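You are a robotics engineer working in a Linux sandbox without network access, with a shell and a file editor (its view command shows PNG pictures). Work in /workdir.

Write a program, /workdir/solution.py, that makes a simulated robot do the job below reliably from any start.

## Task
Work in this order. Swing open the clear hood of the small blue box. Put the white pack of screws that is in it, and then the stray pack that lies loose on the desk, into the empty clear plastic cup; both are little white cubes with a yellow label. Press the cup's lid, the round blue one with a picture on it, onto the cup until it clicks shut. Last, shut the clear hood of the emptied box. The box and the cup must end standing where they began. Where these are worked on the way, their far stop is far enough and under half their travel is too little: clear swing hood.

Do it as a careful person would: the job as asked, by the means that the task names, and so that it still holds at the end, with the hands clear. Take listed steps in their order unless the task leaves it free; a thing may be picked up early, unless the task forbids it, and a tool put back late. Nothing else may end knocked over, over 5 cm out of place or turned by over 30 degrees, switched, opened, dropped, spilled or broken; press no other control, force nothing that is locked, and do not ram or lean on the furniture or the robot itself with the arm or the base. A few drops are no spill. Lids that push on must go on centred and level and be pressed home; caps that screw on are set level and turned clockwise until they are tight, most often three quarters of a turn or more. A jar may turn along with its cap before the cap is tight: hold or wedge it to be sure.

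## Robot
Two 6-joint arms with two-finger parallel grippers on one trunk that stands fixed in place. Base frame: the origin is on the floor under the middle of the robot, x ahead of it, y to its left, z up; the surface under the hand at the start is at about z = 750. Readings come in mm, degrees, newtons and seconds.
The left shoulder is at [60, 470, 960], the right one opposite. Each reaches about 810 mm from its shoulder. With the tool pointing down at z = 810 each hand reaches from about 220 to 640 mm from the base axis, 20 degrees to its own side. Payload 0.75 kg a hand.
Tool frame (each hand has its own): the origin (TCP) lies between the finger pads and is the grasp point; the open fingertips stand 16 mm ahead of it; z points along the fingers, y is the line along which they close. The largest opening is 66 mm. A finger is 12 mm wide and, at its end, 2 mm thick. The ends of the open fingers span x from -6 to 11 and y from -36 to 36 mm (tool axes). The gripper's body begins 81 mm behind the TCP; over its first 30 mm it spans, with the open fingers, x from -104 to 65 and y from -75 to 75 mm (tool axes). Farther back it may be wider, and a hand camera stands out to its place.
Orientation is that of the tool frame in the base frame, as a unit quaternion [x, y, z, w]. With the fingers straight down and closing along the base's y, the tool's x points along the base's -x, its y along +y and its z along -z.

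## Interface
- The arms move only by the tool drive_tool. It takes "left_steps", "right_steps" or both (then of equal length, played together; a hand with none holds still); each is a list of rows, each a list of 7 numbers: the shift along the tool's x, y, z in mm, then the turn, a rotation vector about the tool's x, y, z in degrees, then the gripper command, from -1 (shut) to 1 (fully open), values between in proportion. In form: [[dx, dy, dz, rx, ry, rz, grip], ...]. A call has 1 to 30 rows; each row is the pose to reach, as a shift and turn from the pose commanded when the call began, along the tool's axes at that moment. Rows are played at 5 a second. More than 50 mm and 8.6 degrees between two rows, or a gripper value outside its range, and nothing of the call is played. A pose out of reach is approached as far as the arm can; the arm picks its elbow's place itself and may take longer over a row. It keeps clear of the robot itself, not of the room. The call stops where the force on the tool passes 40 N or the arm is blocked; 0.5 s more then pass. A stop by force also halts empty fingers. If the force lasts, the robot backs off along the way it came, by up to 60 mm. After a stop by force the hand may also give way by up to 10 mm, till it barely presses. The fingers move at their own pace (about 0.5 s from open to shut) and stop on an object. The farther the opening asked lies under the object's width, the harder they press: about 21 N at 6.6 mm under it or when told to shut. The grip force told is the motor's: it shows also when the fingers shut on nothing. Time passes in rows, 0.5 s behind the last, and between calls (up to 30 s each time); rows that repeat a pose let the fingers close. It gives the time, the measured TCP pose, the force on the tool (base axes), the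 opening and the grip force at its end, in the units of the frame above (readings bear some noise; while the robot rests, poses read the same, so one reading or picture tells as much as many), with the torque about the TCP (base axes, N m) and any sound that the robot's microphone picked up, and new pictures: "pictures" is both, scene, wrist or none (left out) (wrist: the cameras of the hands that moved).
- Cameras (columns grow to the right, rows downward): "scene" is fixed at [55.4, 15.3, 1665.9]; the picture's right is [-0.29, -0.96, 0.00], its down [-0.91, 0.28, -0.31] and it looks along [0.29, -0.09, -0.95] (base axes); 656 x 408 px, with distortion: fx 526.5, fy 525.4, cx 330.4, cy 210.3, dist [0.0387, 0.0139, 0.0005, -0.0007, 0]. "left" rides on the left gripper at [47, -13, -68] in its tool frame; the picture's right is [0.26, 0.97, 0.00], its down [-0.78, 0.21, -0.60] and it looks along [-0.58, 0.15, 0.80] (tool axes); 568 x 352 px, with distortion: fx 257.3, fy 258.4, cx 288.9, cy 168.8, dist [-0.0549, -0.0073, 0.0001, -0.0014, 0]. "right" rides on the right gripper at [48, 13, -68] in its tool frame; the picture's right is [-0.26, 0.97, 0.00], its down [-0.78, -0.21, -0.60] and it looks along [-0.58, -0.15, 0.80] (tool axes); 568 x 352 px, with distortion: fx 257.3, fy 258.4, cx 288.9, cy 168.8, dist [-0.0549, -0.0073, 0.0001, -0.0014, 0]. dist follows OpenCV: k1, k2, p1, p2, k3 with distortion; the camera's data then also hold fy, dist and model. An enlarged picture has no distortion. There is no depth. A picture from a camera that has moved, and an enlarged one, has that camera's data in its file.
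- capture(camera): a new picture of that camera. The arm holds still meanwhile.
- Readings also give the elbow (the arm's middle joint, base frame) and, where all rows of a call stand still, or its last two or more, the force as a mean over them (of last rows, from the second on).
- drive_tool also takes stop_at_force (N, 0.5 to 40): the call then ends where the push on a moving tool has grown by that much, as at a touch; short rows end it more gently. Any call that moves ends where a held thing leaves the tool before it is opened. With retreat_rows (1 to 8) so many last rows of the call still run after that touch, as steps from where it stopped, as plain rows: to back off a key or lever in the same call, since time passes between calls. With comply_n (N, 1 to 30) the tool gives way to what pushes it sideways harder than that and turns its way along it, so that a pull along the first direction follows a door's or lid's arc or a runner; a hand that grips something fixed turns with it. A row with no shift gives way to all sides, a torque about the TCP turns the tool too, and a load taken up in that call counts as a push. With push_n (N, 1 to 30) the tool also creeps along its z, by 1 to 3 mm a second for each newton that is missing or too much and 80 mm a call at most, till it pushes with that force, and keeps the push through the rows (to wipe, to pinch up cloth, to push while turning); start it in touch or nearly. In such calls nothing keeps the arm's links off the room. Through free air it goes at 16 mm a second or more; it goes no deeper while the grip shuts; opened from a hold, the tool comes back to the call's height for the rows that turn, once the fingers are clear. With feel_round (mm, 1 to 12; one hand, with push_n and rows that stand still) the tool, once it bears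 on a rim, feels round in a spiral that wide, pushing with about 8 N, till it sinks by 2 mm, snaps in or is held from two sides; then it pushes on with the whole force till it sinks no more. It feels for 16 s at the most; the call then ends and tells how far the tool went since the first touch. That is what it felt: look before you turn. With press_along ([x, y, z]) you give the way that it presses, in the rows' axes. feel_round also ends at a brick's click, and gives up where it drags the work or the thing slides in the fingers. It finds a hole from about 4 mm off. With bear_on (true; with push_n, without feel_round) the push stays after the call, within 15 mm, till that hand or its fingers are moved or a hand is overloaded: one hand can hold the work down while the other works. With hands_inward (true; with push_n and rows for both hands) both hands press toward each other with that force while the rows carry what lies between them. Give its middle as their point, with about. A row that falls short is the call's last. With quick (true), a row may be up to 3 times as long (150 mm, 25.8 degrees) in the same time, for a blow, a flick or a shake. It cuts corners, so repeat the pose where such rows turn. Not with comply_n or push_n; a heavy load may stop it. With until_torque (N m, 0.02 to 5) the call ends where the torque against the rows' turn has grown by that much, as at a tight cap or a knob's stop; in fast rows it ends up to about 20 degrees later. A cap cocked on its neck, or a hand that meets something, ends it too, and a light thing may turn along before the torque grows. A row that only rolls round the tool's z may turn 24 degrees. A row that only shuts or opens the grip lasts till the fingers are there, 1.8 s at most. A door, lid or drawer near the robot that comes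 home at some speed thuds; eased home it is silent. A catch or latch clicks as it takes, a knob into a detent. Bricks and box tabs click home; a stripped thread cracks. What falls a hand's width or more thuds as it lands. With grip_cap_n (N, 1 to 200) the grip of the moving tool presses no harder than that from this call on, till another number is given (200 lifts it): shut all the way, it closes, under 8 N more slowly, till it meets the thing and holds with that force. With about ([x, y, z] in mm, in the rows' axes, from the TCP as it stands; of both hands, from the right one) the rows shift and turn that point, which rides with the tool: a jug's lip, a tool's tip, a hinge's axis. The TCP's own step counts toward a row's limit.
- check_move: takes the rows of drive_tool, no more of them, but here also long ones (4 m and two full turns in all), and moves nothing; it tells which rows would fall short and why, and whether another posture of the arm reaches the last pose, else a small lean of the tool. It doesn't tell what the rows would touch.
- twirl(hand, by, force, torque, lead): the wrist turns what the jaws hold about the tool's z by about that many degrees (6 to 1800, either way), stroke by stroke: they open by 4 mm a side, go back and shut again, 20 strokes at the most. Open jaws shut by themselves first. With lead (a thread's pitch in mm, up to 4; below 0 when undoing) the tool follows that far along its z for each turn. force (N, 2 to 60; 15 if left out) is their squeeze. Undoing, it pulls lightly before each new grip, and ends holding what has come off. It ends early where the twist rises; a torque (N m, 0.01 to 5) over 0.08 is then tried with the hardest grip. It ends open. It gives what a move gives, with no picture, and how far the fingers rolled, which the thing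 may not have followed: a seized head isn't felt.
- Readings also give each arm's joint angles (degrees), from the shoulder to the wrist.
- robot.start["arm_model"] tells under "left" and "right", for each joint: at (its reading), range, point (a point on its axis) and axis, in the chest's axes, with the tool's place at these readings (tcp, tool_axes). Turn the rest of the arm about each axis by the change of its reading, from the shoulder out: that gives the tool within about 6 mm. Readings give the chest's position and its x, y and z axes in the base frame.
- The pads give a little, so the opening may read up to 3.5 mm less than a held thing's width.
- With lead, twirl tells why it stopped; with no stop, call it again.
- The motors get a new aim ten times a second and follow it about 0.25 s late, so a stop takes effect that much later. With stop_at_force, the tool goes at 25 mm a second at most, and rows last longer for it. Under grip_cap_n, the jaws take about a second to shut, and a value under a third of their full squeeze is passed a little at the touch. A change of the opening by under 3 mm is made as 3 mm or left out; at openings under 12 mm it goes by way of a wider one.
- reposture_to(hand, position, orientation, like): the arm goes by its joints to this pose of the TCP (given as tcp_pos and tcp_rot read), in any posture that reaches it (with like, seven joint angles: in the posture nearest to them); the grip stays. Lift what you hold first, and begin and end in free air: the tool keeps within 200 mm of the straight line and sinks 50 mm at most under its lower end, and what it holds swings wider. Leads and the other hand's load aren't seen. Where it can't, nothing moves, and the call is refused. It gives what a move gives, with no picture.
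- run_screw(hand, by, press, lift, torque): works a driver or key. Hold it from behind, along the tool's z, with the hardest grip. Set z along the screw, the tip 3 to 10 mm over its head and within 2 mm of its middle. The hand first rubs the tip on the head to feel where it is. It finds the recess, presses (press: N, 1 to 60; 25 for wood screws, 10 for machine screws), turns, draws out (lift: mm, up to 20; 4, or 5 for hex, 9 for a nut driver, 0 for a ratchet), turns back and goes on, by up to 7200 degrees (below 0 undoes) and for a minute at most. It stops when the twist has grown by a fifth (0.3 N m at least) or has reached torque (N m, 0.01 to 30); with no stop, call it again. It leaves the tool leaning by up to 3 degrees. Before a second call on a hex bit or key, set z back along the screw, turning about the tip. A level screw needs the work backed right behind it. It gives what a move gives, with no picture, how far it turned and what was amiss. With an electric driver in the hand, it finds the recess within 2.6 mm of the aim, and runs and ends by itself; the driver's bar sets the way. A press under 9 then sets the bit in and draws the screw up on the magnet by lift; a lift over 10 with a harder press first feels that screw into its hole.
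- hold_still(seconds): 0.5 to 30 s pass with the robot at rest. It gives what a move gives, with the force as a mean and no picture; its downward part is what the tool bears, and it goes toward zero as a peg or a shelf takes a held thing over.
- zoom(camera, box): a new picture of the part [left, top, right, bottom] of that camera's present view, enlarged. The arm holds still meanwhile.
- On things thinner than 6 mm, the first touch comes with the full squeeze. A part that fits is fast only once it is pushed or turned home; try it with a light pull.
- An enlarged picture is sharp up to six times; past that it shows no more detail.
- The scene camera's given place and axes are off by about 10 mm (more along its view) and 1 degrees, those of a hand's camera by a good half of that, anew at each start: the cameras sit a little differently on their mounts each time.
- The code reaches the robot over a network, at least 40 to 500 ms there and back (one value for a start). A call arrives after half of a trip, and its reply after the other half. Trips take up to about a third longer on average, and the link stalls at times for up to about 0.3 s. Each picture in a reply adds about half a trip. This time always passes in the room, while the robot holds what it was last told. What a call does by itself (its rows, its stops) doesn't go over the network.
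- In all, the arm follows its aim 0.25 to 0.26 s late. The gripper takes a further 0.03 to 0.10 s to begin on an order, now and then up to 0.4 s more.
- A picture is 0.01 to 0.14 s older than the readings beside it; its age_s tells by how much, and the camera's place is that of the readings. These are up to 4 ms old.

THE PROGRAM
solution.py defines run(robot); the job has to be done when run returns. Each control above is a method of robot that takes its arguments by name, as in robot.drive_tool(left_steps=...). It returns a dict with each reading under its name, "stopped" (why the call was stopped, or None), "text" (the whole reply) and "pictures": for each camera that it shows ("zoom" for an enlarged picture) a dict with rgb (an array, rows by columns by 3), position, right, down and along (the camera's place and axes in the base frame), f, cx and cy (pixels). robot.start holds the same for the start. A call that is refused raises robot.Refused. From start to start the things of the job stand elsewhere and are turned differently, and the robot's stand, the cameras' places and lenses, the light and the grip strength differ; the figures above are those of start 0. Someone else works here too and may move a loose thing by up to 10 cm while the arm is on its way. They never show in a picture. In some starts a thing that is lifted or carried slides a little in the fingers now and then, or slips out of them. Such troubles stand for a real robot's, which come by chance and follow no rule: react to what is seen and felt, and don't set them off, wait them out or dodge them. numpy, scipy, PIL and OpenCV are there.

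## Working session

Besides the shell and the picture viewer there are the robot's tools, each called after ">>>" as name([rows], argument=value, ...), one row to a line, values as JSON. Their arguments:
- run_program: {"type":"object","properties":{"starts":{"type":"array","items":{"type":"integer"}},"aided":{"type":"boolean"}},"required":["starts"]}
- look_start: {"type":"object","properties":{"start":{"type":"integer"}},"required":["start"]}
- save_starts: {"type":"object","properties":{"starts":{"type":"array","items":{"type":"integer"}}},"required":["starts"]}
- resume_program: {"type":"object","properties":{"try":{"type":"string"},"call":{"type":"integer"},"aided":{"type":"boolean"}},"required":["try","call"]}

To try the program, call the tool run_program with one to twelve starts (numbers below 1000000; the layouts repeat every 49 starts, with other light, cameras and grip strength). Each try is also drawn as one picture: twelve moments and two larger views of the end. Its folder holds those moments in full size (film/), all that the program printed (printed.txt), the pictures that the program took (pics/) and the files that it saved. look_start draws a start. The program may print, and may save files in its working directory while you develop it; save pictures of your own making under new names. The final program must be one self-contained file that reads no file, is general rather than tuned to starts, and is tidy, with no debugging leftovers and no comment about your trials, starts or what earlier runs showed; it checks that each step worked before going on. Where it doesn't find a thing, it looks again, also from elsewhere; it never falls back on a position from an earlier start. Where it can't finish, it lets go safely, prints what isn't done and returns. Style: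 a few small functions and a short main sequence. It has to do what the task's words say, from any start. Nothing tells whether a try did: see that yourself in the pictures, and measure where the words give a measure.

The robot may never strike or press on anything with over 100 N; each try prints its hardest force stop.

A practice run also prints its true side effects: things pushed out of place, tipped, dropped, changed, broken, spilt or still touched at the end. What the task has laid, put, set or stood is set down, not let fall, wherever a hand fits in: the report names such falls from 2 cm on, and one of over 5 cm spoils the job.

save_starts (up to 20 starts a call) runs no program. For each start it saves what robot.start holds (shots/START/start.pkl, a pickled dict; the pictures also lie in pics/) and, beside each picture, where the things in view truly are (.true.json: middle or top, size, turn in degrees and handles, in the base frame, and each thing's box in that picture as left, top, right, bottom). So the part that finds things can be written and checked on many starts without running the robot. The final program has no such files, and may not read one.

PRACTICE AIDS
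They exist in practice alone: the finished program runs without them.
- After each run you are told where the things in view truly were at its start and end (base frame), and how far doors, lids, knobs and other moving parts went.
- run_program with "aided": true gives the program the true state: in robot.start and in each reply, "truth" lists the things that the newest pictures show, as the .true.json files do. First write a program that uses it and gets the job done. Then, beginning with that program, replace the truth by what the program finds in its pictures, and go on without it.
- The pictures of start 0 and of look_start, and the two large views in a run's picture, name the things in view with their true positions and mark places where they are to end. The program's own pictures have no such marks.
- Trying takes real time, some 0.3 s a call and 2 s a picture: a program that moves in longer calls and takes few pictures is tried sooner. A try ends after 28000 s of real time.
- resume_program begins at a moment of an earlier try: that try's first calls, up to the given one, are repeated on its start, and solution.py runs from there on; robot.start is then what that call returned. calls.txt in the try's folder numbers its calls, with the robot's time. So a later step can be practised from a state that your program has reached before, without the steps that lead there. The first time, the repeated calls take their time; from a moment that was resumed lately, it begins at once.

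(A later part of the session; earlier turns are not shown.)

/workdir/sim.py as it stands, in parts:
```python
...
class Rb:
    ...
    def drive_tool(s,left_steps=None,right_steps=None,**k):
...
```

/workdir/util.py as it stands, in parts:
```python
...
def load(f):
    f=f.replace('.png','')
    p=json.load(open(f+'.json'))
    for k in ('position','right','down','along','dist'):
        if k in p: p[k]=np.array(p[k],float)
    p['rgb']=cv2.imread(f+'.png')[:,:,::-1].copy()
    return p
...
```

```bash
cd /workdir; cat > t24.py <<'EOF'
import pickle,glob,sys,numpy as np,os
for d in sorted(sum((glob.glob(f'runs/{p}*') for p in sys.argv[1:]),[])):
    if not os.path.exists(d+'/rec.pkl'): continue
    last=None; ev=[]
    for i,(n,k,r) in enumerate(pickle.load(open(d+'/rec.pkl','rb'))):
        T=[t for t in r.get('truth') or [] if t['name']=='clear water cup']
        if not T or 'right_width' not in r: continue
        c=np.array(T[0]['centre'])
        held=any(48<r[s+'_width']<58 and np.linalg.norm(np.array(r[s+'_tcp_pos'])[:2]-c[:2])<25 for s in ('left','right'))
        if last is not None and np.linalg.norm(c[:2]-last[:2])>12: ev.append('%d:%s%s'%(i,'carry' if held else 'OTHER',(c-last)[:2].astype(int).tolist()))
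        if last is None: first=c
        last=c
    if any('OTHER' in e for e in ev) or '040' in d: print(d[5:],first[:2],last[:2],' '.join(ev))
EOF
python t24.py 02 03 04; ls runs/023_start33 runs/023_start33/film
```

```text
020_start0 [337. 113.] [332.  61.] 141:OTHER[23, -16] 144:OTHER[-33, -32]
020_start2 [437.  -6.] [437.  -4.] 33:carry[-13, -48] 237:OTHER[12, 50]
021_start24 [566. -44.] [557. -16.] 34:OTHER[-6, 30] 75:carry[-102, -82] 299:OTHER[98, 80]
023_start0 [337. 113.] [341. 111.] 43:carry[-2, -182] 264:OTHER[4, 181]
023_start33 [407.  31.] [329.  46.] 86:OTHER[-64, 10] 88:OTHER[-14, 3] 161:carry[26, -75] 363:OTHER[-22, 86]
023_start46 [293.  18.] [298.  22.] 41:carry[-39, -46] 248:OTHER[41, 50]
026_start26 [405. 125.] [403. 122.] 39:carry[-38, -123] 260:OTHER[45, 124]
026_start38 [398. 132.] [399. 132.] 37:carry[-39, -148] 307:OTHER[41, 150]
030_start11 [303.  45.] [302.  45.] 41:carry[23, -108] 263:OTHER[-23, 109]
030_start46 [293.  18.] [297.  21.] 43:carry[-36, -28] 286:OTHER[40, 32]
031_start1 [378. -58.] [376. -55.] 44:carry[-8, -47] 270:OTHER[5, 49] 273:OTHER[8, -10] 315:OTHER[-13, 15]
031_start15 [349.   0.] [347.  -4.] 41:carry[75, -75] 289:OTHER[-71, 76]
031_start22 [410.  30.] [410.  32.] 41:carry[5, -102] 106:carry[25, -25] 277:OTHER[-32, 130]
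031_start27 [366.  63.] [362.  64.] 41:carry[69, -189] 261:OTHER[-72, 189]
032_start31 [349. 125.] [266. 123.] 31:OTHER[-82, -3] 73:carry[114, -156] 185:carry[17, -19] 313:OTHER[-130, 175]
032_start33 [407.  31.] [405.  30.] 38:carry[-34, -46] 258:OTHER[32, 47]
032_start36 [404.  -4.] [403.  -1.] 41:carry[3, -58] 108:carry[29, -26] 340:OTHER[-34, 87]
032_start44 [438.  30.] [ 469. -125.] 41:carry[6, -89] 101:OTHER[27, -65]
033_start41 [341.  98.] [341.  97.] 37:carry[8, -115] 268:OTHER[-5, 118]
033_start44 [438.  30.] [440.  33.] 43:carry[24, -111] 332:OTHER[-18, 110]
033_start48 [224.  47.] [222.  43.] 85:carry[134, -60] 279:OTHER[-136, 61]
035_start11 [303.  45.] [ 337. -102.] 42:OTHER[43, -105] 44:OTHER[-13, -43]
035_start39 [308.  59.] [306.  63.] 43:carry[-18, -81] 429:OTHER[16, 81]
036_start10 [307. -84.] [309. -81.] 91:carry[-8, -28] 387:OTHER[13, 36]
037_start11 [303.  45.] [321. -69.] 57:carry[40, -108] 226:OTHER[-25, -5]
037_start13 [ 424. -112.] [479. -96.] 193:OTHER[54, 16]
038_start11 [303.  45.] [304.  45.] 116:carry[22, -110] 438:OTHER[-20, 110]
038_start48 [224.  47.] [225.  39.] 87:carry[137, -59] 374:OTHER[-129, 57]
039_start490 [337. 113.] [338. 112.] 41:carry[-61, -177] 261:OTHER[60, 169]
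039_start516 [405. 125.] [404. 129.] 41:carry[-41, -133] 151:carry[-17, -27] 269:OTHER[54, 166]
039_start528 [398. 132.] [391. 143.] 44:carry[-27, -259] 45:carry[-11, -114] 283:OTHER[25, 194] 307:OTHER[17, 194]
039_start530 [289. -51.] [287. -47.] 45:carry[-18, -25] 281:OTHER[17, 30]
040_start492 [437.  -6.] [427. -82.] 42:carry[-9, -75]
040_start494 [ 394. -167.] [ 392. -167.] 
040_start497 [ 379. -175.] [ 322. -150.] 489:carry[-57, 26]
040_start498 [430. -89.] [428. -89.] 
040_start499 [ 408. -180.] [ 408. -180.] 
040_start502 [ 290. -185.] [ 290. -185.] 
040_start506 [403. -97.] [403. -97.] 
040_start514 [566. -44.] [477. -74.] 48:carry[-88, -29]
041_start514 [566. -44.] [563. -41.] 42:carry[-87, -34] 277:OTHER[86, 31]
042_start492 [437.  -6.] [435.   0.] 42:carry[-11, -77] 295:OTHER[10, 79]
042_start559 [465. -34.] [461. -35.] 43:carry[9, -42] 269:OTHER[-8, 45]
042_start572 [407.  31.] [406.  34.] 38:carry[-36, -51] 358:OTHER[34, 52]
042_start579 [289. -51.] [285. -51.] 41:carry[-15, -25] 352:OTHER[19, 28]
042_start580 [341.  98.] [340.  99.] 39:carry[12, -113] 341:OTHER[-11, 114]
042_start585 [293.  18.] [294.  23.] 42:carry[-18, -47] 307:OTHER[20, 54]
runs/023_start33:
calls.txt
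film.png
log.txt
printed.txt
rec.pkl
solution.pyls: cannot access 'runs/023_start33/film': No such file or directory
```

View /workdir/runs/023_start33/film.png

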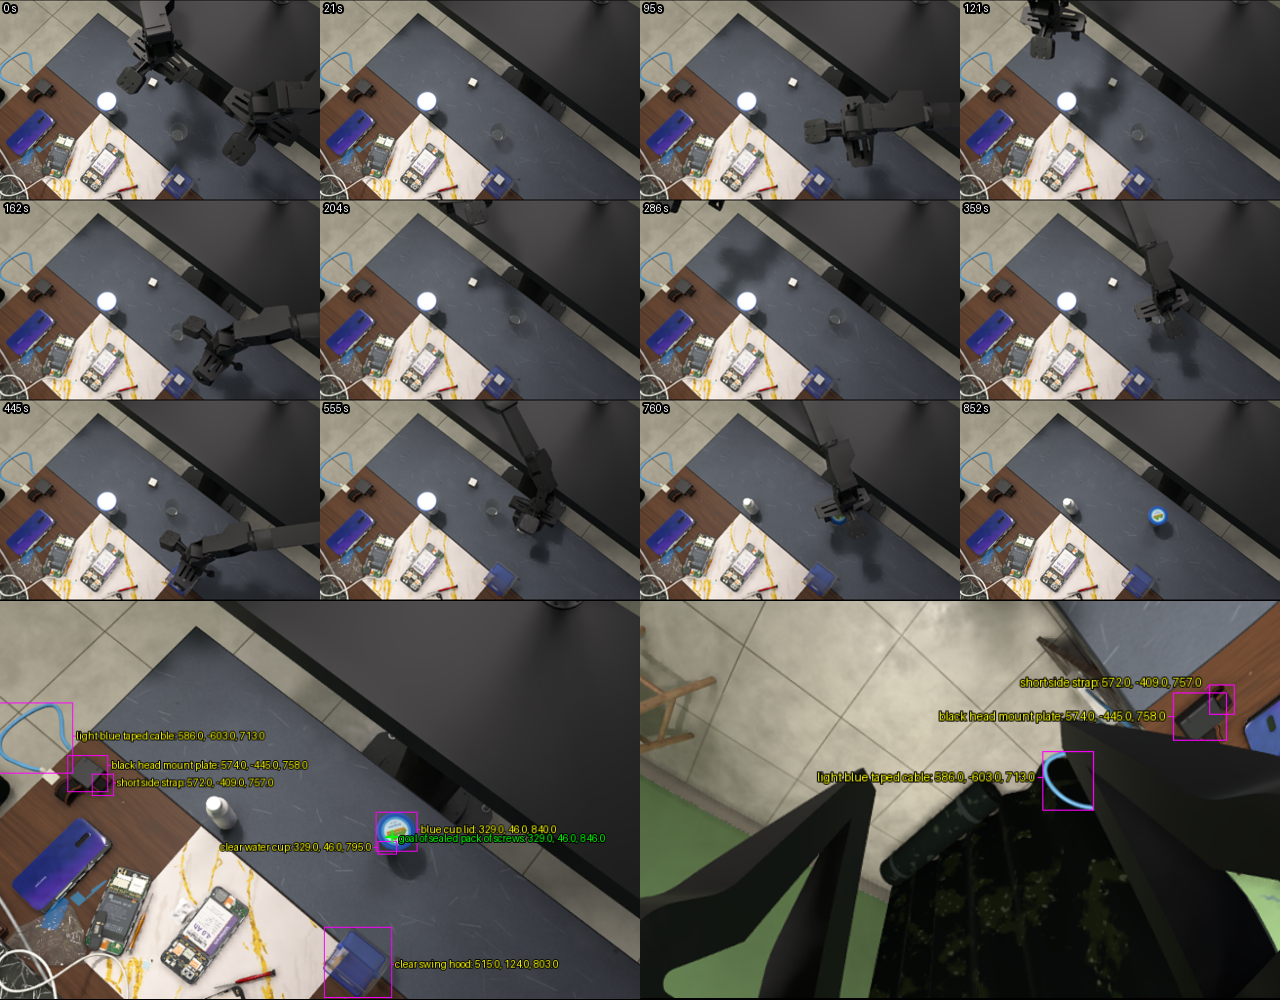

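```bash
cd /workdir; python - <<'EOF'
import pickle,numpy as np
for d,a,b in (('040_start497',484,496),('040_start492',38,46),('040_start514',44,52)):
    print(d)
    for i,(n,k,r) in enumerate(pickle.load(open(f'runs/{d}/rec.pkl','rb'))):
        T=[t for t in r.get('truth') or [] if t['name']=='clear water cup']
        if a<=i<=b and T and 'right_width' in r: print('  ',i,n,T[0]['centre'],T[0]['tilt'],r['right_tcp_pos'],r['right_width'])
EOF
sed -n '/^\[47[0-9]\]/,/^\[50[0-9]\]/p' runs/040_start497/log.txt | cut -c1-130 | head -30; grep -E 'TROUBLE' runs/037_start13/log.txt runs/032_start31/log.txt runs/023_start33/log.txt | cut -c1-250; sed -n '188,200p' runs/037_start13/calls.txt | cut -c1-100
```

```text
040_start497
   484 drive_tool [379.0, -175.0, 795.0] 0 [360.8, -186.6, 845.3] 66.0
   486 drive_tool [379.0, -175.0, 795.0] 0 [378.1, -170.2, 844.4] 66.0
   487 drive_tool [379.0, -175.0, 795.0] 0 [378.8, -170.3, 844.5] 53.3
   488 drive_tool [379.0, -176.0, 807.0] 0 [378.1, -171.3, 856.8] 53.3
   489 drive_tool [322.0, -150.0, 811.0] 0 [321.3, -145.0, 859.9] 53.3
   490 drive_tool [322.0, -151.0, 795.0] 1 [320.2, -145.5, 844.4] 53.3
   491 drive_tool [322.0, -150.0, 795.0] 0 [319.6, -146.2, 842.3] 66.0
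   492 drive_tool [322.0, -150.0, 795.0] 0 [303.0, -162.8, 844.1] 66.0
   493 drive_tool [322.0, -150.0, 795.0] 0 [303.0, -162.1, 885.4] 66.0
   494 drive_tool [322.0, -150.0, 795.0] 0 [316.0, -149.4, 893.5] 66.0
   496 drive_tool [322.0, -150.0, 795.0] 0 [316.6, -150.4, 931.7] 66.0
040_start492
   39 drive_tool [437.0, -6.0, 795.0] 0 [436.7, -9.5, 844.1] 66.1
   40 drive_tool [436.0, -5.0, 796.0] 1 [436.7, -9.1, 844.1] 53.4
   41 drive_tool [435.0, -5.0, 806.0] 1 [436.1, -9.0, 854.3] 53.4
   42 drive_tool [426.0, -80.0, 811.0] 1 [426.2, -83.3, 859.2] 53.4
   43 drive_tool [426.0, -81.0, 796.0] 1 [425.8, -84.7, 844.8] 53.4
   44 drive_tool [426.0, -81.0, 795.0] 0 [426.1, -85.7, 843.7] 66.1
   45 drive_tool [426.0, -81.0, 795.0] 0 [414.3, -105.4, 844.6] 66.1
   46 drive_tool [426.0, -81.0, 795.0] 0 [414.9, -106.6, 884.5] 66.1
040_start514
   45 drive_tool [566.0, -44.0, 795.0] 0 [559.7, -44.7, 847.0] 66.0
   46 drive_tool [567.0, -43.0, 795.0] 0 [561.3, -44.4, 847.0] 52.7
   47 drive_tool [566.0, -44.0, 807.0] 0 [560.4, -44.8, 858.7] 52.7
   48 drive_tool [478.0, -73.0, 809.0] 0 [471.7, -73.8, 861.3] 52.7
   49 drive_tool [477.0, -74.0, 796.0] 0 [470.7, -75.0, 847.5] 52.7
   50 drive_tool [477.0, -74.0, 795.0] 0 [470.6, -75.0, 847.3] 66.0
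   51 drive_tool [477.0, -74.0, 795.0] 0 [452.7, -91.7, 847.0] 66.0
   52 drive_tool [477.0, -74.0, 795.0] 0 [452.3, -92.8, 885.5] 66.0
[470] left move [425.7  44.7 930. ] err [-0.9  1.2 -5.2] [0.6 0.4 0.1] F [ 0.6  0.  -8. ] w 66.0
[471] left swing [ 249.1  250.2 1010. ] err [-0.4 -0.5  3.3] low 935.7
[472] left swing [ 260.  440. 1040.] err [-1.5  0.3  1.5] low 1017.71
[473] left move [ 260.  440. 1040.] err [-1.1  2.2  0.7] [-0.8 -0.2  0.6] F [-7.  -0.6 -6.5] w 66.0
[474] right swing [ 269.6 -269.6 1010. ] err [1.3 3.1 1.4] low 1010.0
[475] right swing [ 250.8 -287.5 1010. ] err [-0.5  1.2  3.4] low 1010.0
[476] right move [ 250.8 -287.5 1010. ] err [ 0.1 -0.6  1.2] [-0.  -0.2  0.2] F [0.6 2.1 5.4] w 66.0
[477] right sight cup [ 363.1 -177.6  839.3] [-0.2 -0.1  0. ] [] 0.67
[477]    -> [ 363.1 -177.6  839.5] off [ 0.  -0.7  1.   1.9  1.4 -0.6] TRUE err [-15.9  -2.6] 
[478] right swing [ 346.1 -194.5  949.5] err [-2.1 -0.5 -2.8] low 949.5
[479] right move [ 346.1 -194.5  949.5] err [-0.4  0.1 -1.4] [-0.1  0.1  0.4] F [-0.5  0.7 -7.8] w 66.0
[480] right sight cup [ 365.  -175.8  840.8] [-0.8  0.4 -0. ] [] 0.65
[480]    -> [ 365.1 -175.7  839.5] off [ 0.  -0.7  1.1  1.9  1.3 -0.6] TRUE err [-13.9  -0.7] 
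[481] right move [ 365.1 -175.7  894.5] err [ 1.5 -0.6 -0.2] [-0.1 -0.1  0.2] F [-12.7 -12.    0.1] w 66.0
[482] right sight cup [ 365.4 -175.   840.6] [-0.5  0.6 -0. ] [] 0.71
[482]    -> [ 365.5 -174.9  839.5] off [ 0.  -0.8  1.1  1.9  1.2 -0.6] TRUE err [-13.5   0.1] 
[483] right move [ 350.7 -189.6  863.5] err [ 1.   1.  -0.7] [-0.4  0.3 -0.2] F [14.  12.3 -2.6] w 66.0
[484] right move [ 350.7 -189.6  845.5] err [-0.9  0.   0.3] [-0.   0.2 -0.3] F [3.2 2.6 6.8] w 66.0
[485] right sight cup [ 365.  -175.   839.8] [-0.4 -0.  -0. ] [] 0.54
[485]    -> [ 365.  -174.9  839.5] off [ 0.  -0.7  1.1  1.9  1.2 -0.6] TRUE err [-14.    0.1] 
[486] right move [ 367.3 -172.7  845.5] err [-0.1 -0.2 -0.4] [-0.2  0.4 -0. ] F [-12.5 -11.7  -0.1] w 66.0
[487] right grip 0 8 -> 53.3 7.1
[488] right move [ 367.9 -172.9  860.2] err [-0.8 -0.9 -2.8] [-0.3  0.2  0. ] F [ 1.2  0.8 -9.4] w 53.3
[489] right move [ 310.  -150.   860.2] err [0.8 0.7 0.1] [-0.  -0.2 -0.2] F [12.6 13.9 -3.8] w 53.3
[490] right move [ 310.  -150.   845.2] err [-0.2  0.  -0.3] [ 0.2 -0.3 -0.1] F [-1.7 -3.1  8. ] w 53.3
[491] right grip 66.0 200 -> 66.0 0.0
[492] right move [ 292.2 -167.6  842.8] err [0.4 0.1 1.6] [ 0.3  0.1 -0.1] F [10.9 13.  -4.6] w 66.0
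[493] right move [ 292.7 -167.5  884.5] err [-0.3  1.   0.9] [ 0.1 -0.2  0.2] F [-0.6  0.6 -9.7] w 66.0
[494] right move [ 305.6 -153.3  894.5] err [-0.3 -0.3 -1. ] [-0.1 -0.2  0.1] F [-10.4 -12.7  -1.3] w 66.0
[495] right sight cup [ 308.6 -151.1  840.3] [-0.6  0.6 -0. ] [] 0.61
runs/037_start13/log.txt:[91] TROUBLE the pack has slipped from the fingers [('hood', 72.0, [515.0, 73.0, 788.0]), ('screws', [460.0, 75.0, 761.0], 0), ('cup', [424.0, -112.0, 795.0], 0), ('screws', [320.0, -227.0, 761.0], 0), ('lid', [480.0, -250.0,
runs/037_start13/log.txt:[196] TROUBLE the stray is not in the cup [('hood', 72.0, [515.0, 73.0, 788.0]), ('screws', [469.0, -96.0, 771.0], 93), ('cup', [479.0, -96.0, 773.0], 85), ('screws', [550.0, -125.0, 761.0], 180), ('lid', [480.0, -250.0, 863.
runs/037_start13/log.txt:[223] TROUBLE the cup is not where it was [('hood', 72.0, [515.0, 73.0, 788.0]), ('screws', [469.0, -96.0, 771.0], 93), ('cup', [479.0, -96.0, 773.0], 85), ('screws', [550.0, -125.0, 761.0], 180), ('lid', [480.0, -250.0, 863.
runs/037_start13/log.txt:[249] TROUBLE the cup is not where it was [('hood', 72.0, [515.0, 73.0, 788.0]), ('screws', [469.0, -96.0, 771.0], 93), ('cup', [479.0, -96.0, 773.0], 85), ('screws', [550.0, -125.0, 761.0], 180), ('lid', [480.0, -250.0, 863.
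runs/037_start13/log.txt:[284] TROUBLE a thing is not to be seen [('hood', 72.0, [515.0, 73.0, 788.0]), ('screws', [469.0, -96.0, 771.0], 93), ('cup', [479.0, -96.0, 773.0], 85), ('screws', [550.0, -125.0, 761.0], 180), ('lid', [480.0, -250.0, 863.0]
runs/037_start13/log.txt:[310] TROUBLE the cup is not where it was [('hood', 72.0, [515.0, 73.0, 788.0]), ('screws', [469.0, -96.0, 771.0], 93), ('cup', [479.0, -96.0, 773.0], 85), ('screws', [550.0, -125.0, 761.0], 180), ('lid', [480.0, -250.0, 863.
runs/037_start13/log.txt:[362] TROUBLE the cup is not where it was [('hood', 72.0, [515.0, 73.0, 788.0]), ('screws', [469.0, -96.0, 771.0], 93), ('cup', [479.0, -96.0, 773.0], 85), ('screws', [550.0, -125.0, 761.0], 180), ('lid', [480.0, -250.0, 863.
runs/032_start31/log.txt:[36] TROUBLE the cup is not in the fingers [('hood', -0.0, [472.0, 125.0, 788.0]), ('screws', [467.0, 125.0, 765.0], 0), ('cup', [267.0, 122.0, 795.0], 0), ('screws', [282.0, -34.0, 761.0], 0), ('lid', [430.0, -200.0, 863.0],
runs/023_start33/log.txt:[15] TROUBLE the lid is not to be seen [('hood', -0.0, [522.0, 125.0, 788.0]), ('screws', [517.0, 125.0, 765.0], 0), ('cup', [407.0, 31.0, 795.0], 0), ('screws', [317.0, -154.0, 761.0], 0)]
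runs/023_start33/log.txt:[24] TROUBLE the lid is not to be seen [('hood', -0.0, [522.0, 125.0, 788.0]), ('screws', [517.0, 125.0, 765.0], 0), ('cup', [407.0, 31.0, 795.0], 0), ('screws', [317.0, -154.0, 761.0], 0)]
runs/023_start33/log.txt:[33] TROUBLE the lid is not to be seen [('hood', -0.0, [522.0, 125.0, 788.0]), ('screws', [517.0, 125.0, 765.0], 0), ('cup', [407.0, 31.0, 795.0], 0), ('screws', [317.0, -154.0, 761.0], 0)]
runs/023_start33/log.txt:[87] TROUBLE the cup is not where it was [('hood', -0.0, [522.0, 125.0, 788.0]), ('screws', [517.0, 125.0, 765.0], 0), ('cup', [329.0, 44.0, 795.0], 1), ('screws', [317.0, -154.0, 761.0], 0), ('lid', [480.0, -200.0, 863.0], 0
runs/023_start33/log.txt:[100] TROUBLE the lid is not to be seen [('hood', -0.0, [522.0, 125.0, 788.0]), ('screws', [517.0, 125.0, 765.0], 0), ('cup', [329.0, 44.0, 795.0], 0), ('screws', [317.0, -154.0, 761.0], 0)]
188 483.8 s drive_tool
189 487.2 s drive_tool
190 490.2 s drive_tool
191 492.8 s drive_tool
192 497.2 s drive_tool
193 501.4 s drive_tool
194 502.7 s drive_tool
195 504.5 s drive_tool
196 505.1 s zoom
197 508.6 s drive_tool
198 512.4 s drive_tool
199 517.1 s drive_tool
200 518.5 s drive_tool
```

```bash
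cd /workdir; python - <<'EOF'
import pickle,numpy as np
for i,(n,k,r) in enumerate(pickle.load(open('runs/032_start31/rec.pkl','rb'))):
    T=[t for t in r.get('truth') or [] if t['name']=='clear water cup']
    if i>=308 and 'right_width' in r: print('  ',i,n,list(k)[:1],T and T[0]['centre'],r['left_tcp_pos'],r['left_width'],r['right_tcp_pos'],r['right_width'])
EOF
sed -n '309,322p' runs/032_start31/calls.txt; grep -n 'click\|snap' runs/032_start31/log.txt | cut -c1-80
```

```text
   308 drive_tool ['left_steps'] [395.0, -53.0, 795.0] [382.2, -33.4, 849.3] 65.7 [263.6, -613.2, 1040.1] 66.0
   310 drive_tool ['left_steps'] [395.0, -53.0, 795.0] [395.0, -53.8, 849.1] 65.7 [263.6, -613.2, 1040.0] 66.0
   311 drive_tool ['left_steps'] [395.0, -53.0, 795.0] [395.5, -54.8, 847.7] 62.1 [263.7, -613.2, 1040.0] 66.0
   312 drive_tool ['left_steps'] [396.0, -54.0, 811.0] [395.9, -55.7, 863.4] 62.1 [263.7, -613.2, 1039.9] 66.0
   313 drive_tool ['left_steps'] [266.0, 121.0, 812.0] [267.3, 119.0, 865.3] 62.1 [263.8, -613.2, 1039.9] 66.0
   314 drive_tool ['left_steps'] [268.0, 122.0, 797.0] [268.3, 119.7, 849.6] 62.1 [263.8, -613.2, 1039.9] 66.0
   315 drive_tool ['left_steps'] [267.0, 122.0, 795.0] [268.7, 120.1, 849.5] 66.0 [263.8, -613.2, 1039.8] 66.0
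   316 drive_tool ['left_steps'] [266.0, 123.0, 795.0] [257.7, 140.5, 851.3] 66.0 [263.8, -613.3, 1039.8] 66.0
   317 drive_tool ['left_steps'] [266.0, 123.0, 795.0] [256.7, 142.4, 889.2] 66.0 [263.9, -613.3, 1039.8] 66.0
   318 drive_tool ['left_steps'] [266.0, 123.0, 795.0] [262.0, 129.9, 897.0] 66.0 [263.9, -613.3, 1039.8] 66.0
   320 drive_tool ['left_steps'] [266.0, 123.0, 795.0] [255.8, 139.1, 955.6] 66.0 [263.9, -613.3, 1039.8] 66.0
   321 drive_tool ['left_steps'] [266.0, 123.0, 795.0] [207.4, 220.8, 1011.6] 66.0 [263.9, -613.3, 1039.8] 66.0
   322 drive_tool ['left_steps'] [266.0, 123.0, 795.0] [260.0, 439.8, 1040.1] 66.0 [263.9, -613.3, 1039.8] 66.0
   323 drive_tool ['left_steps'] [266.0, 123.0, 795.0] [260.0, 439.9, 1040.0] 66.0 [263.9, -613.3, 1039.8] 66.0
309 705.0 s zoom
310 707.9 s drive_tool
311 710.9 s drive_tool
312 712.9 s drive_tool
313 719.9 s drive_tool
314 722.3 s drive_tool
315 724.5 s drive_tool
316 727.0 s drive_tool
317 729.6 s drive_tool
318 730.9 s drive_tool
319 731.4 s zoom
320 735.0 s drive_tool
321 737.5 s drive_tool
322 741.5 s drive_tool
291:[255] SOUND heard: snap
334:[294] SOUND heard: click
```

```bash
cd /workdir; cat > mkexp.sh <<'EOF'
cat > /workdir/solution.py <<EOT
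import numpy as np
from scipy.spatial.transform import Rotation
def run(robot):
    R = Rotation.from_quat(robot.start["left_tcp_rot"]).as_matrix()
    def go(shift, grip, n):
        robot.drive_tool(left_steps=[[*(R.T @ shift * min(k, n) / n).tolist(), 0, 0, 0, grip] for k in range(1, n + 4)], grip_cap_n=8 if grip < 0 else 200)
    go(np.array([$1 - 396.0, $2 + 54.0, 4]), -1, 18)
    go(np.array([0, 0, -22.0]), -1, 6)
    go(np.zeros(3), 1, 3)
    go(R[:, 0] * [24, 24, 0], 1, 6)
    go(np.array([0, 0, 90.0]), 1, 10)
EOT
EOF
bash mkexp.sh 349 125
```

```text
(no output)
```

>>> resume_program(try="032_start31", call=312, aided=true)

```text
start 31: the program ran to its end; ended at 737 s after 5 calls; force stops 0; side effects: water cup tipped; water cup was pushed out of place; picture: runs/043_start31/film.png
truly, at the start (base frame, mm): clear swing hood middle [468.0, 125.0, 803.0], turned to -0.0 degrees (shut 0.0, open 72.0); sealed pack of screws middle [467.0, 125.0, 765.0], turned -90.0 degrees; clear water cup middle [349.0, 125.0, 795.0], turned -3.0 degrees; sealed pack of screws middle [282.0, -34.0, 761.0], turned -102.0 degrees; blue cup lid middle [430.0, -200.0, 863.0], turned -90.0 degrees; large water bottle middle [538.0, 329.0, 907.0], turned -50.0 degrees; white talc bottle middle [430.0, -200.0, 803.0], turned -90.0 degrees; blue swing-hood box middle [479.0, 125.0, 772.0], turned -90.0 degrees; loudspeaker module middle [534.0, -118.0, 755.0], turned -87.0 degrees; white phone battery middle [583.0, -96.0, 755.0], turned -87.0 degrees; red precision screwdriver middle [609.0, 4.0, 754.0], turned -131.0 degrees; opened grey phone middle [597.0, -95.0, 753.0], turned -87.0 degrees; used tissue wad middle [596.0, -151.0, 753.0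]; steel wristwatch middle [732.0, 113.0, 899.0], turned -62.0 degrees; black main board middle [647.0, -92.0, 755.0], turned -87.0 degrees; small black screwdriver middle [654.0, 93.0, 753.0], turned 58.0 degrees
truly, at the end (base frame, mm): clear swing hood middle [466.0, 127.0, 803.0], turned to -0.0 degrees (shut 0.0, open 72.0); sealed pack of screws middle [318.0, 49.0, 761.0], turned 180.0 degrees; clear water cup middle [276.0, 135.0, 773.0], turned -62.0 degrees; sealed pack of screws middle [396.0, -41.0, 761.0], turned -102.0 degrees; blue swing-hood box middle [477.0, 127.0, 772.0], turned -91.0 degrees; blue cup lid middle [394.0, -67.0, 766.0], turned -85.0 degrees; large water bottle middle [538.0, 329.0, 907.0], turned -50.0 degrees; red precision screwdriver middle [609.0, 4.0, 754.0], turned -131.0 degrees; white talc bottle cap middle [430.0, -200.0, 855.0], turned -90.0 degrees; loudspeaker module middle [534.0, -118.0, 755.0], turned -87.0 degrees; small black screwdriver middle [654.0, 93.0, 753.0], turned 58.0 degrees; white talc bottle middle [430.0, -200.0, 803.0], turned -90.0 degrees; blue pry stick middle [673.0, 65.0, 753.0], turned -120.0 degrees; clear tool bag middle [675.0, 69.0, 755.0]; white phone battery middle [583.0, -96.0, 755.0], turned -87.0 degrees; steel wristwatch middle [732.0, 113.0, 899.0], turned -62.0 degrees
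truly, parts that move: clear swing hood turns from 0 (shut) to 72 (open) degrees: -0 at the start, -0 to 72 on the way, -0 at the end; watch bracelet end turns from 0 (shut) to 100 (open) degrees: -0 at the start, -0 to -0 on the way, -0 at the end
```

```bash
cd /workdir; printf 'def run(robot):\n    pass\n' > solution.py; grep -n 'click' runs/042_start492/log.txt | cut -c1-60; sed -n '/^\[27[5-9]\]/,/^\[292\]/p' runs/042_start492/log.txt | cut -c1-90
```

```text
307:[271] SOUND heard: click
[275] left move [428.2 104.1 883.6] err [-0.6  0.3  0.2] [-0.1  0.  -0.1] F [-0.5  0.3 -9.
[276] left sight box [485.5  86.2 758.2] [ 0.2  0.5 -0.2] [-0.5] 0.61
[276]    -> [485.5  86.1 758. ] off [-0.2 -0.   0.6 -3.6 -0.6  0.9] TRUE err [ 8.5 12.1] -
[277] left move [427.6 104.4 930. ] err [0.4 0.4 0.3] [ 0.3  0.1 -0.1] F [ 1.4 -1.4 -9.4] 
[278] left swing [ 265.8  265.7 1010.1] err [ 0.9 -0.3  4.9] low 940.44
[279] left swing [ 259.9  440.  1040.1] err [-1.6  1.   1.7] low 1019.66
[280] left move [ 259.9  440.  1040.1] err [-0.5  1.3 -0.2] [-0.7 -0.1  0.1] F [-7.4  0.9 
[281] right swing [ 259.  -259.2 1010.1] err [0.1 0.9 0.9] low 1010.1
[282] right swing [ 399.1 -110.8  951.3] err [-1.5  0.9 -0.6] low 951.33
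[283] right move [ 399.1 -110.8  951.3] err [-0.5  2.1 -0.4] [ 0.1 -0.2  0.1] F [ 9.4 10.8
[284] right sight shut cup [430.  -79.9 841.4] [0.1 0.1 0. ] [] 0.83
[284]    -> [429.9 -80.2 843. ] off [ 0.1  0.1 -0.1  0.6 -1.5  3.4] TRUE err [ 5.9 -0.2] 
[285] right move [423.2 -86.9 897.2] err [-0.4 -1.3 -0.4] [-0.1 -0.1  0.1] F [-12.4 -11.5 
[286] right sight shut cup [430.  -80.1 841.6] [ 0.2 -0.1 -0. ] [] 0.85
[286]    -> [430.  -80.2 843. ] off [ 0.1  0.1 -0.1  0.6 -1.4  3.4] TRUE err [ 6.  -0.2] 
[287] right move [413.3 -96.9 867.3] err [ 0.5 -0.2 -0.1] [-0.1  0.1  0. ] F [11.3 12.  -1
[288] right move [413.3 -96.9 849.3] err [ 0.5 -0.5 -1.6] [-0.1  0.1 -0.1] F [-1.5 -1.2  4
[289] right move [413.3 -96.9 849.3] err [-1.3 -1.  -3.4] [-0.2  0.3 -0.1] F [12.2 12.6 -3
[290] right move [413.3 -96.9 849.3] err [ 0.4 -0.  -0.2] [-0.3 -0.1  0.2] F [-1.  -1.1 -7
[291] right sight shut cup [430.  -79.6 841.5] [-0.4 -0.5  0. ] [] 0.69
[291]    -> [429.9 -79.6 843. ] off [ 0.1  0.1 -0.1  0.7 -1.5  3.6] TRUE err [5.9 0.4] 
[292] right move [430.2 -79.3 849.3] err [ 0.1  0.5 -0.1] [-0.  -0.1  0. ] F [-13.5 -13.3 
```

>>> resume_program(try="042_start492", call=282, aided=true)

```text
start 492: the program ran to its end; ended at 595 s after 0 calls; force stops 0; side effects: none; picture: runs/044_start492/film.png
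truly, at the start (base frame, mm): clear swing hood middle [468.0, 75.0, 803.0], turned to -0.0 degrees (shut 0.0, open 72.0); sealed pack of screws middle [467.0, 75.0, 765.0], turned -90.0 degrees; clear water cup middle [437.0, -6.0, 795.0], turned 179.0 degrees; sealed pack of screws middle [379.0, -285.0, 761.0], turned -128.0 degrees; blue cup lid middle [430.0, -250.0, 863.0], turned -90.0 degrees; blue bottle cap middle [538.0, 279.0, 1061.0], turned -50.0 degrees; white talc bottle middle [430.0, -250.0, 803.0], turned -90.0 degrees; large water bottle middle [538.0, 279.0, 907.0], turned -50.0 degrees; blue swing-hood box middle [479.0, 75.0, 772.0], turned -90.0 degrees; loudspeaker module middle [534.0, -168.0, 755.0], turned -87.0 degrees; white phone battery middle [583.0, -146.0, 755.0], turned -87.0 degrees; opened grey phone middle [597.0, -145.0, 753.0], turned -87.0 degrees; used tissue wad middle [596.0, -201.0, 753.0]; red precision screwdriver middle [609.0, -46.0, 754.0], turned -131.0 degrees; steel wristwatch middle [732.0, 63.0, 899.0], turned -62.0 degrees; black main board middle [647.0, -142.0, 755.0], turned -87.0 degrees
truly, at the end (base frame, mm): clear swing hood middle [473.0, 73.0, 803.0], turned to -0.0 degrees (shut 0.0, open 72.0); sealed pack of screws middle [425.0, -80.0, 781.0], turned 127.0 degrees; clear water cup middle [424.0, -80.0, 795.0], turned 178.0 degrees; blue cup lid middle [424.0, -80.0, 840.0], turned -67.0 degrees; white talc bottle cap middle [430.0, -250.0, 855.0], turned -90.0 degrees; white talc bottle middle [430.0, -250.0, 803.0], turned -90.0 degrees; loudspeaker module middle [534.0, -168.0, 755.0], turned -87.0 degrees; white phone battery middle [583.0, -146.0, 755.0], turned -87.0 degrees; blue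 swing-hood box middle [484.0, 73.0, 772.0], turned -92.0 degrees; opened grey phone middle [597.0, -145.0, 753.0], turned -87.0 degrees; red precision screwdriver middle [609.0, -46.0, 754.0], turned -131.0 degrees; used tissue wad middle [596.0, -201.0, 753.0]; blue bottle cap middle [538.0, 279.0, 1061.0], turned -50.0 degrees; black main board middle [647.0, -142.0, 755.0], turned -87.0 degrees; green main board middle [616.0, -300.0, 755.0], turned 112.0 degrees; large water bottle middle [538.0, 279.0, 907.0], turned -50.0 degrees
truly, parts that move: clear swing hood turns from 0 (shut) to 72 (open) degrees: -0 at the start, -0 to 72 on the way, -0 at the end; warmer switch slides from 0 (shut) to 16 (open) mm: -0 at the start, -0 to -0 on the way, -0 at the end; watch bracelet end turns from 0 (shut) to 100 (open) degrees: -0 at the start, -0 to -0 on the way, -0 at the end
```

```bash
cd /workdir && ls && cat final.sh && wc -l src/*
```

```text
__pycache__
au.py
bak
build.sh
dv.py
ed.py
em.py
ff.py
ff2.py
final.sh
fm.npy
g.sh
jumps.py
kin.py
lg.sh
lib0.py
mkexp.sh
mkin.py
mkset.py
mont.py
pics
plan.py
runs
sh.py
shots
sim.py
simall.sh
simm.py
simp.py
slides.py
solution.py
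src
start0
t1.py
t10.py
t11.py
t12.py
t13.py
t14.py
t15.py
t16.py
t17.py
t18.py
t19.py
t2.py
t20.py
t21.py
t22.py
t23.py
t24.py
t3.py
t4.py
t5.py
t6.py
t7.py
t8.py
t9.py
tab.py
tb.py
tb2.py
tb3.py
tc.py
tr.py
tw.py
tx.py
util.py
v
x1.py
x10.py
x2.py
x3.py
x4.py
x5.py
x6.py
x7.py
x8.py
x9.py
#!/bin/bash
cd /workdir; cat src/0_head.py src/a_arm.py src/b_see.py src/c_things.py src/d_hand.py src/e_job.py | grep -v '#DBG' > solution.py; python -m pyflakes solution.py; python -m py_compile solution.py; wc -l solution.py; awk 'length>120{print FILENAME": "FNR": "length}' solution.py
    6 src/0_head.py
  228 src/a_arm.py
  163 src/b_see.py
  109 src/c_things.py
  123 src/d_hand.py
   35 src/dev.py
  683 src/e_job.py
  106 src/old_b_see.py
  314 src/old_e_job.py
   24 src/x_util.py
 1791 total
```

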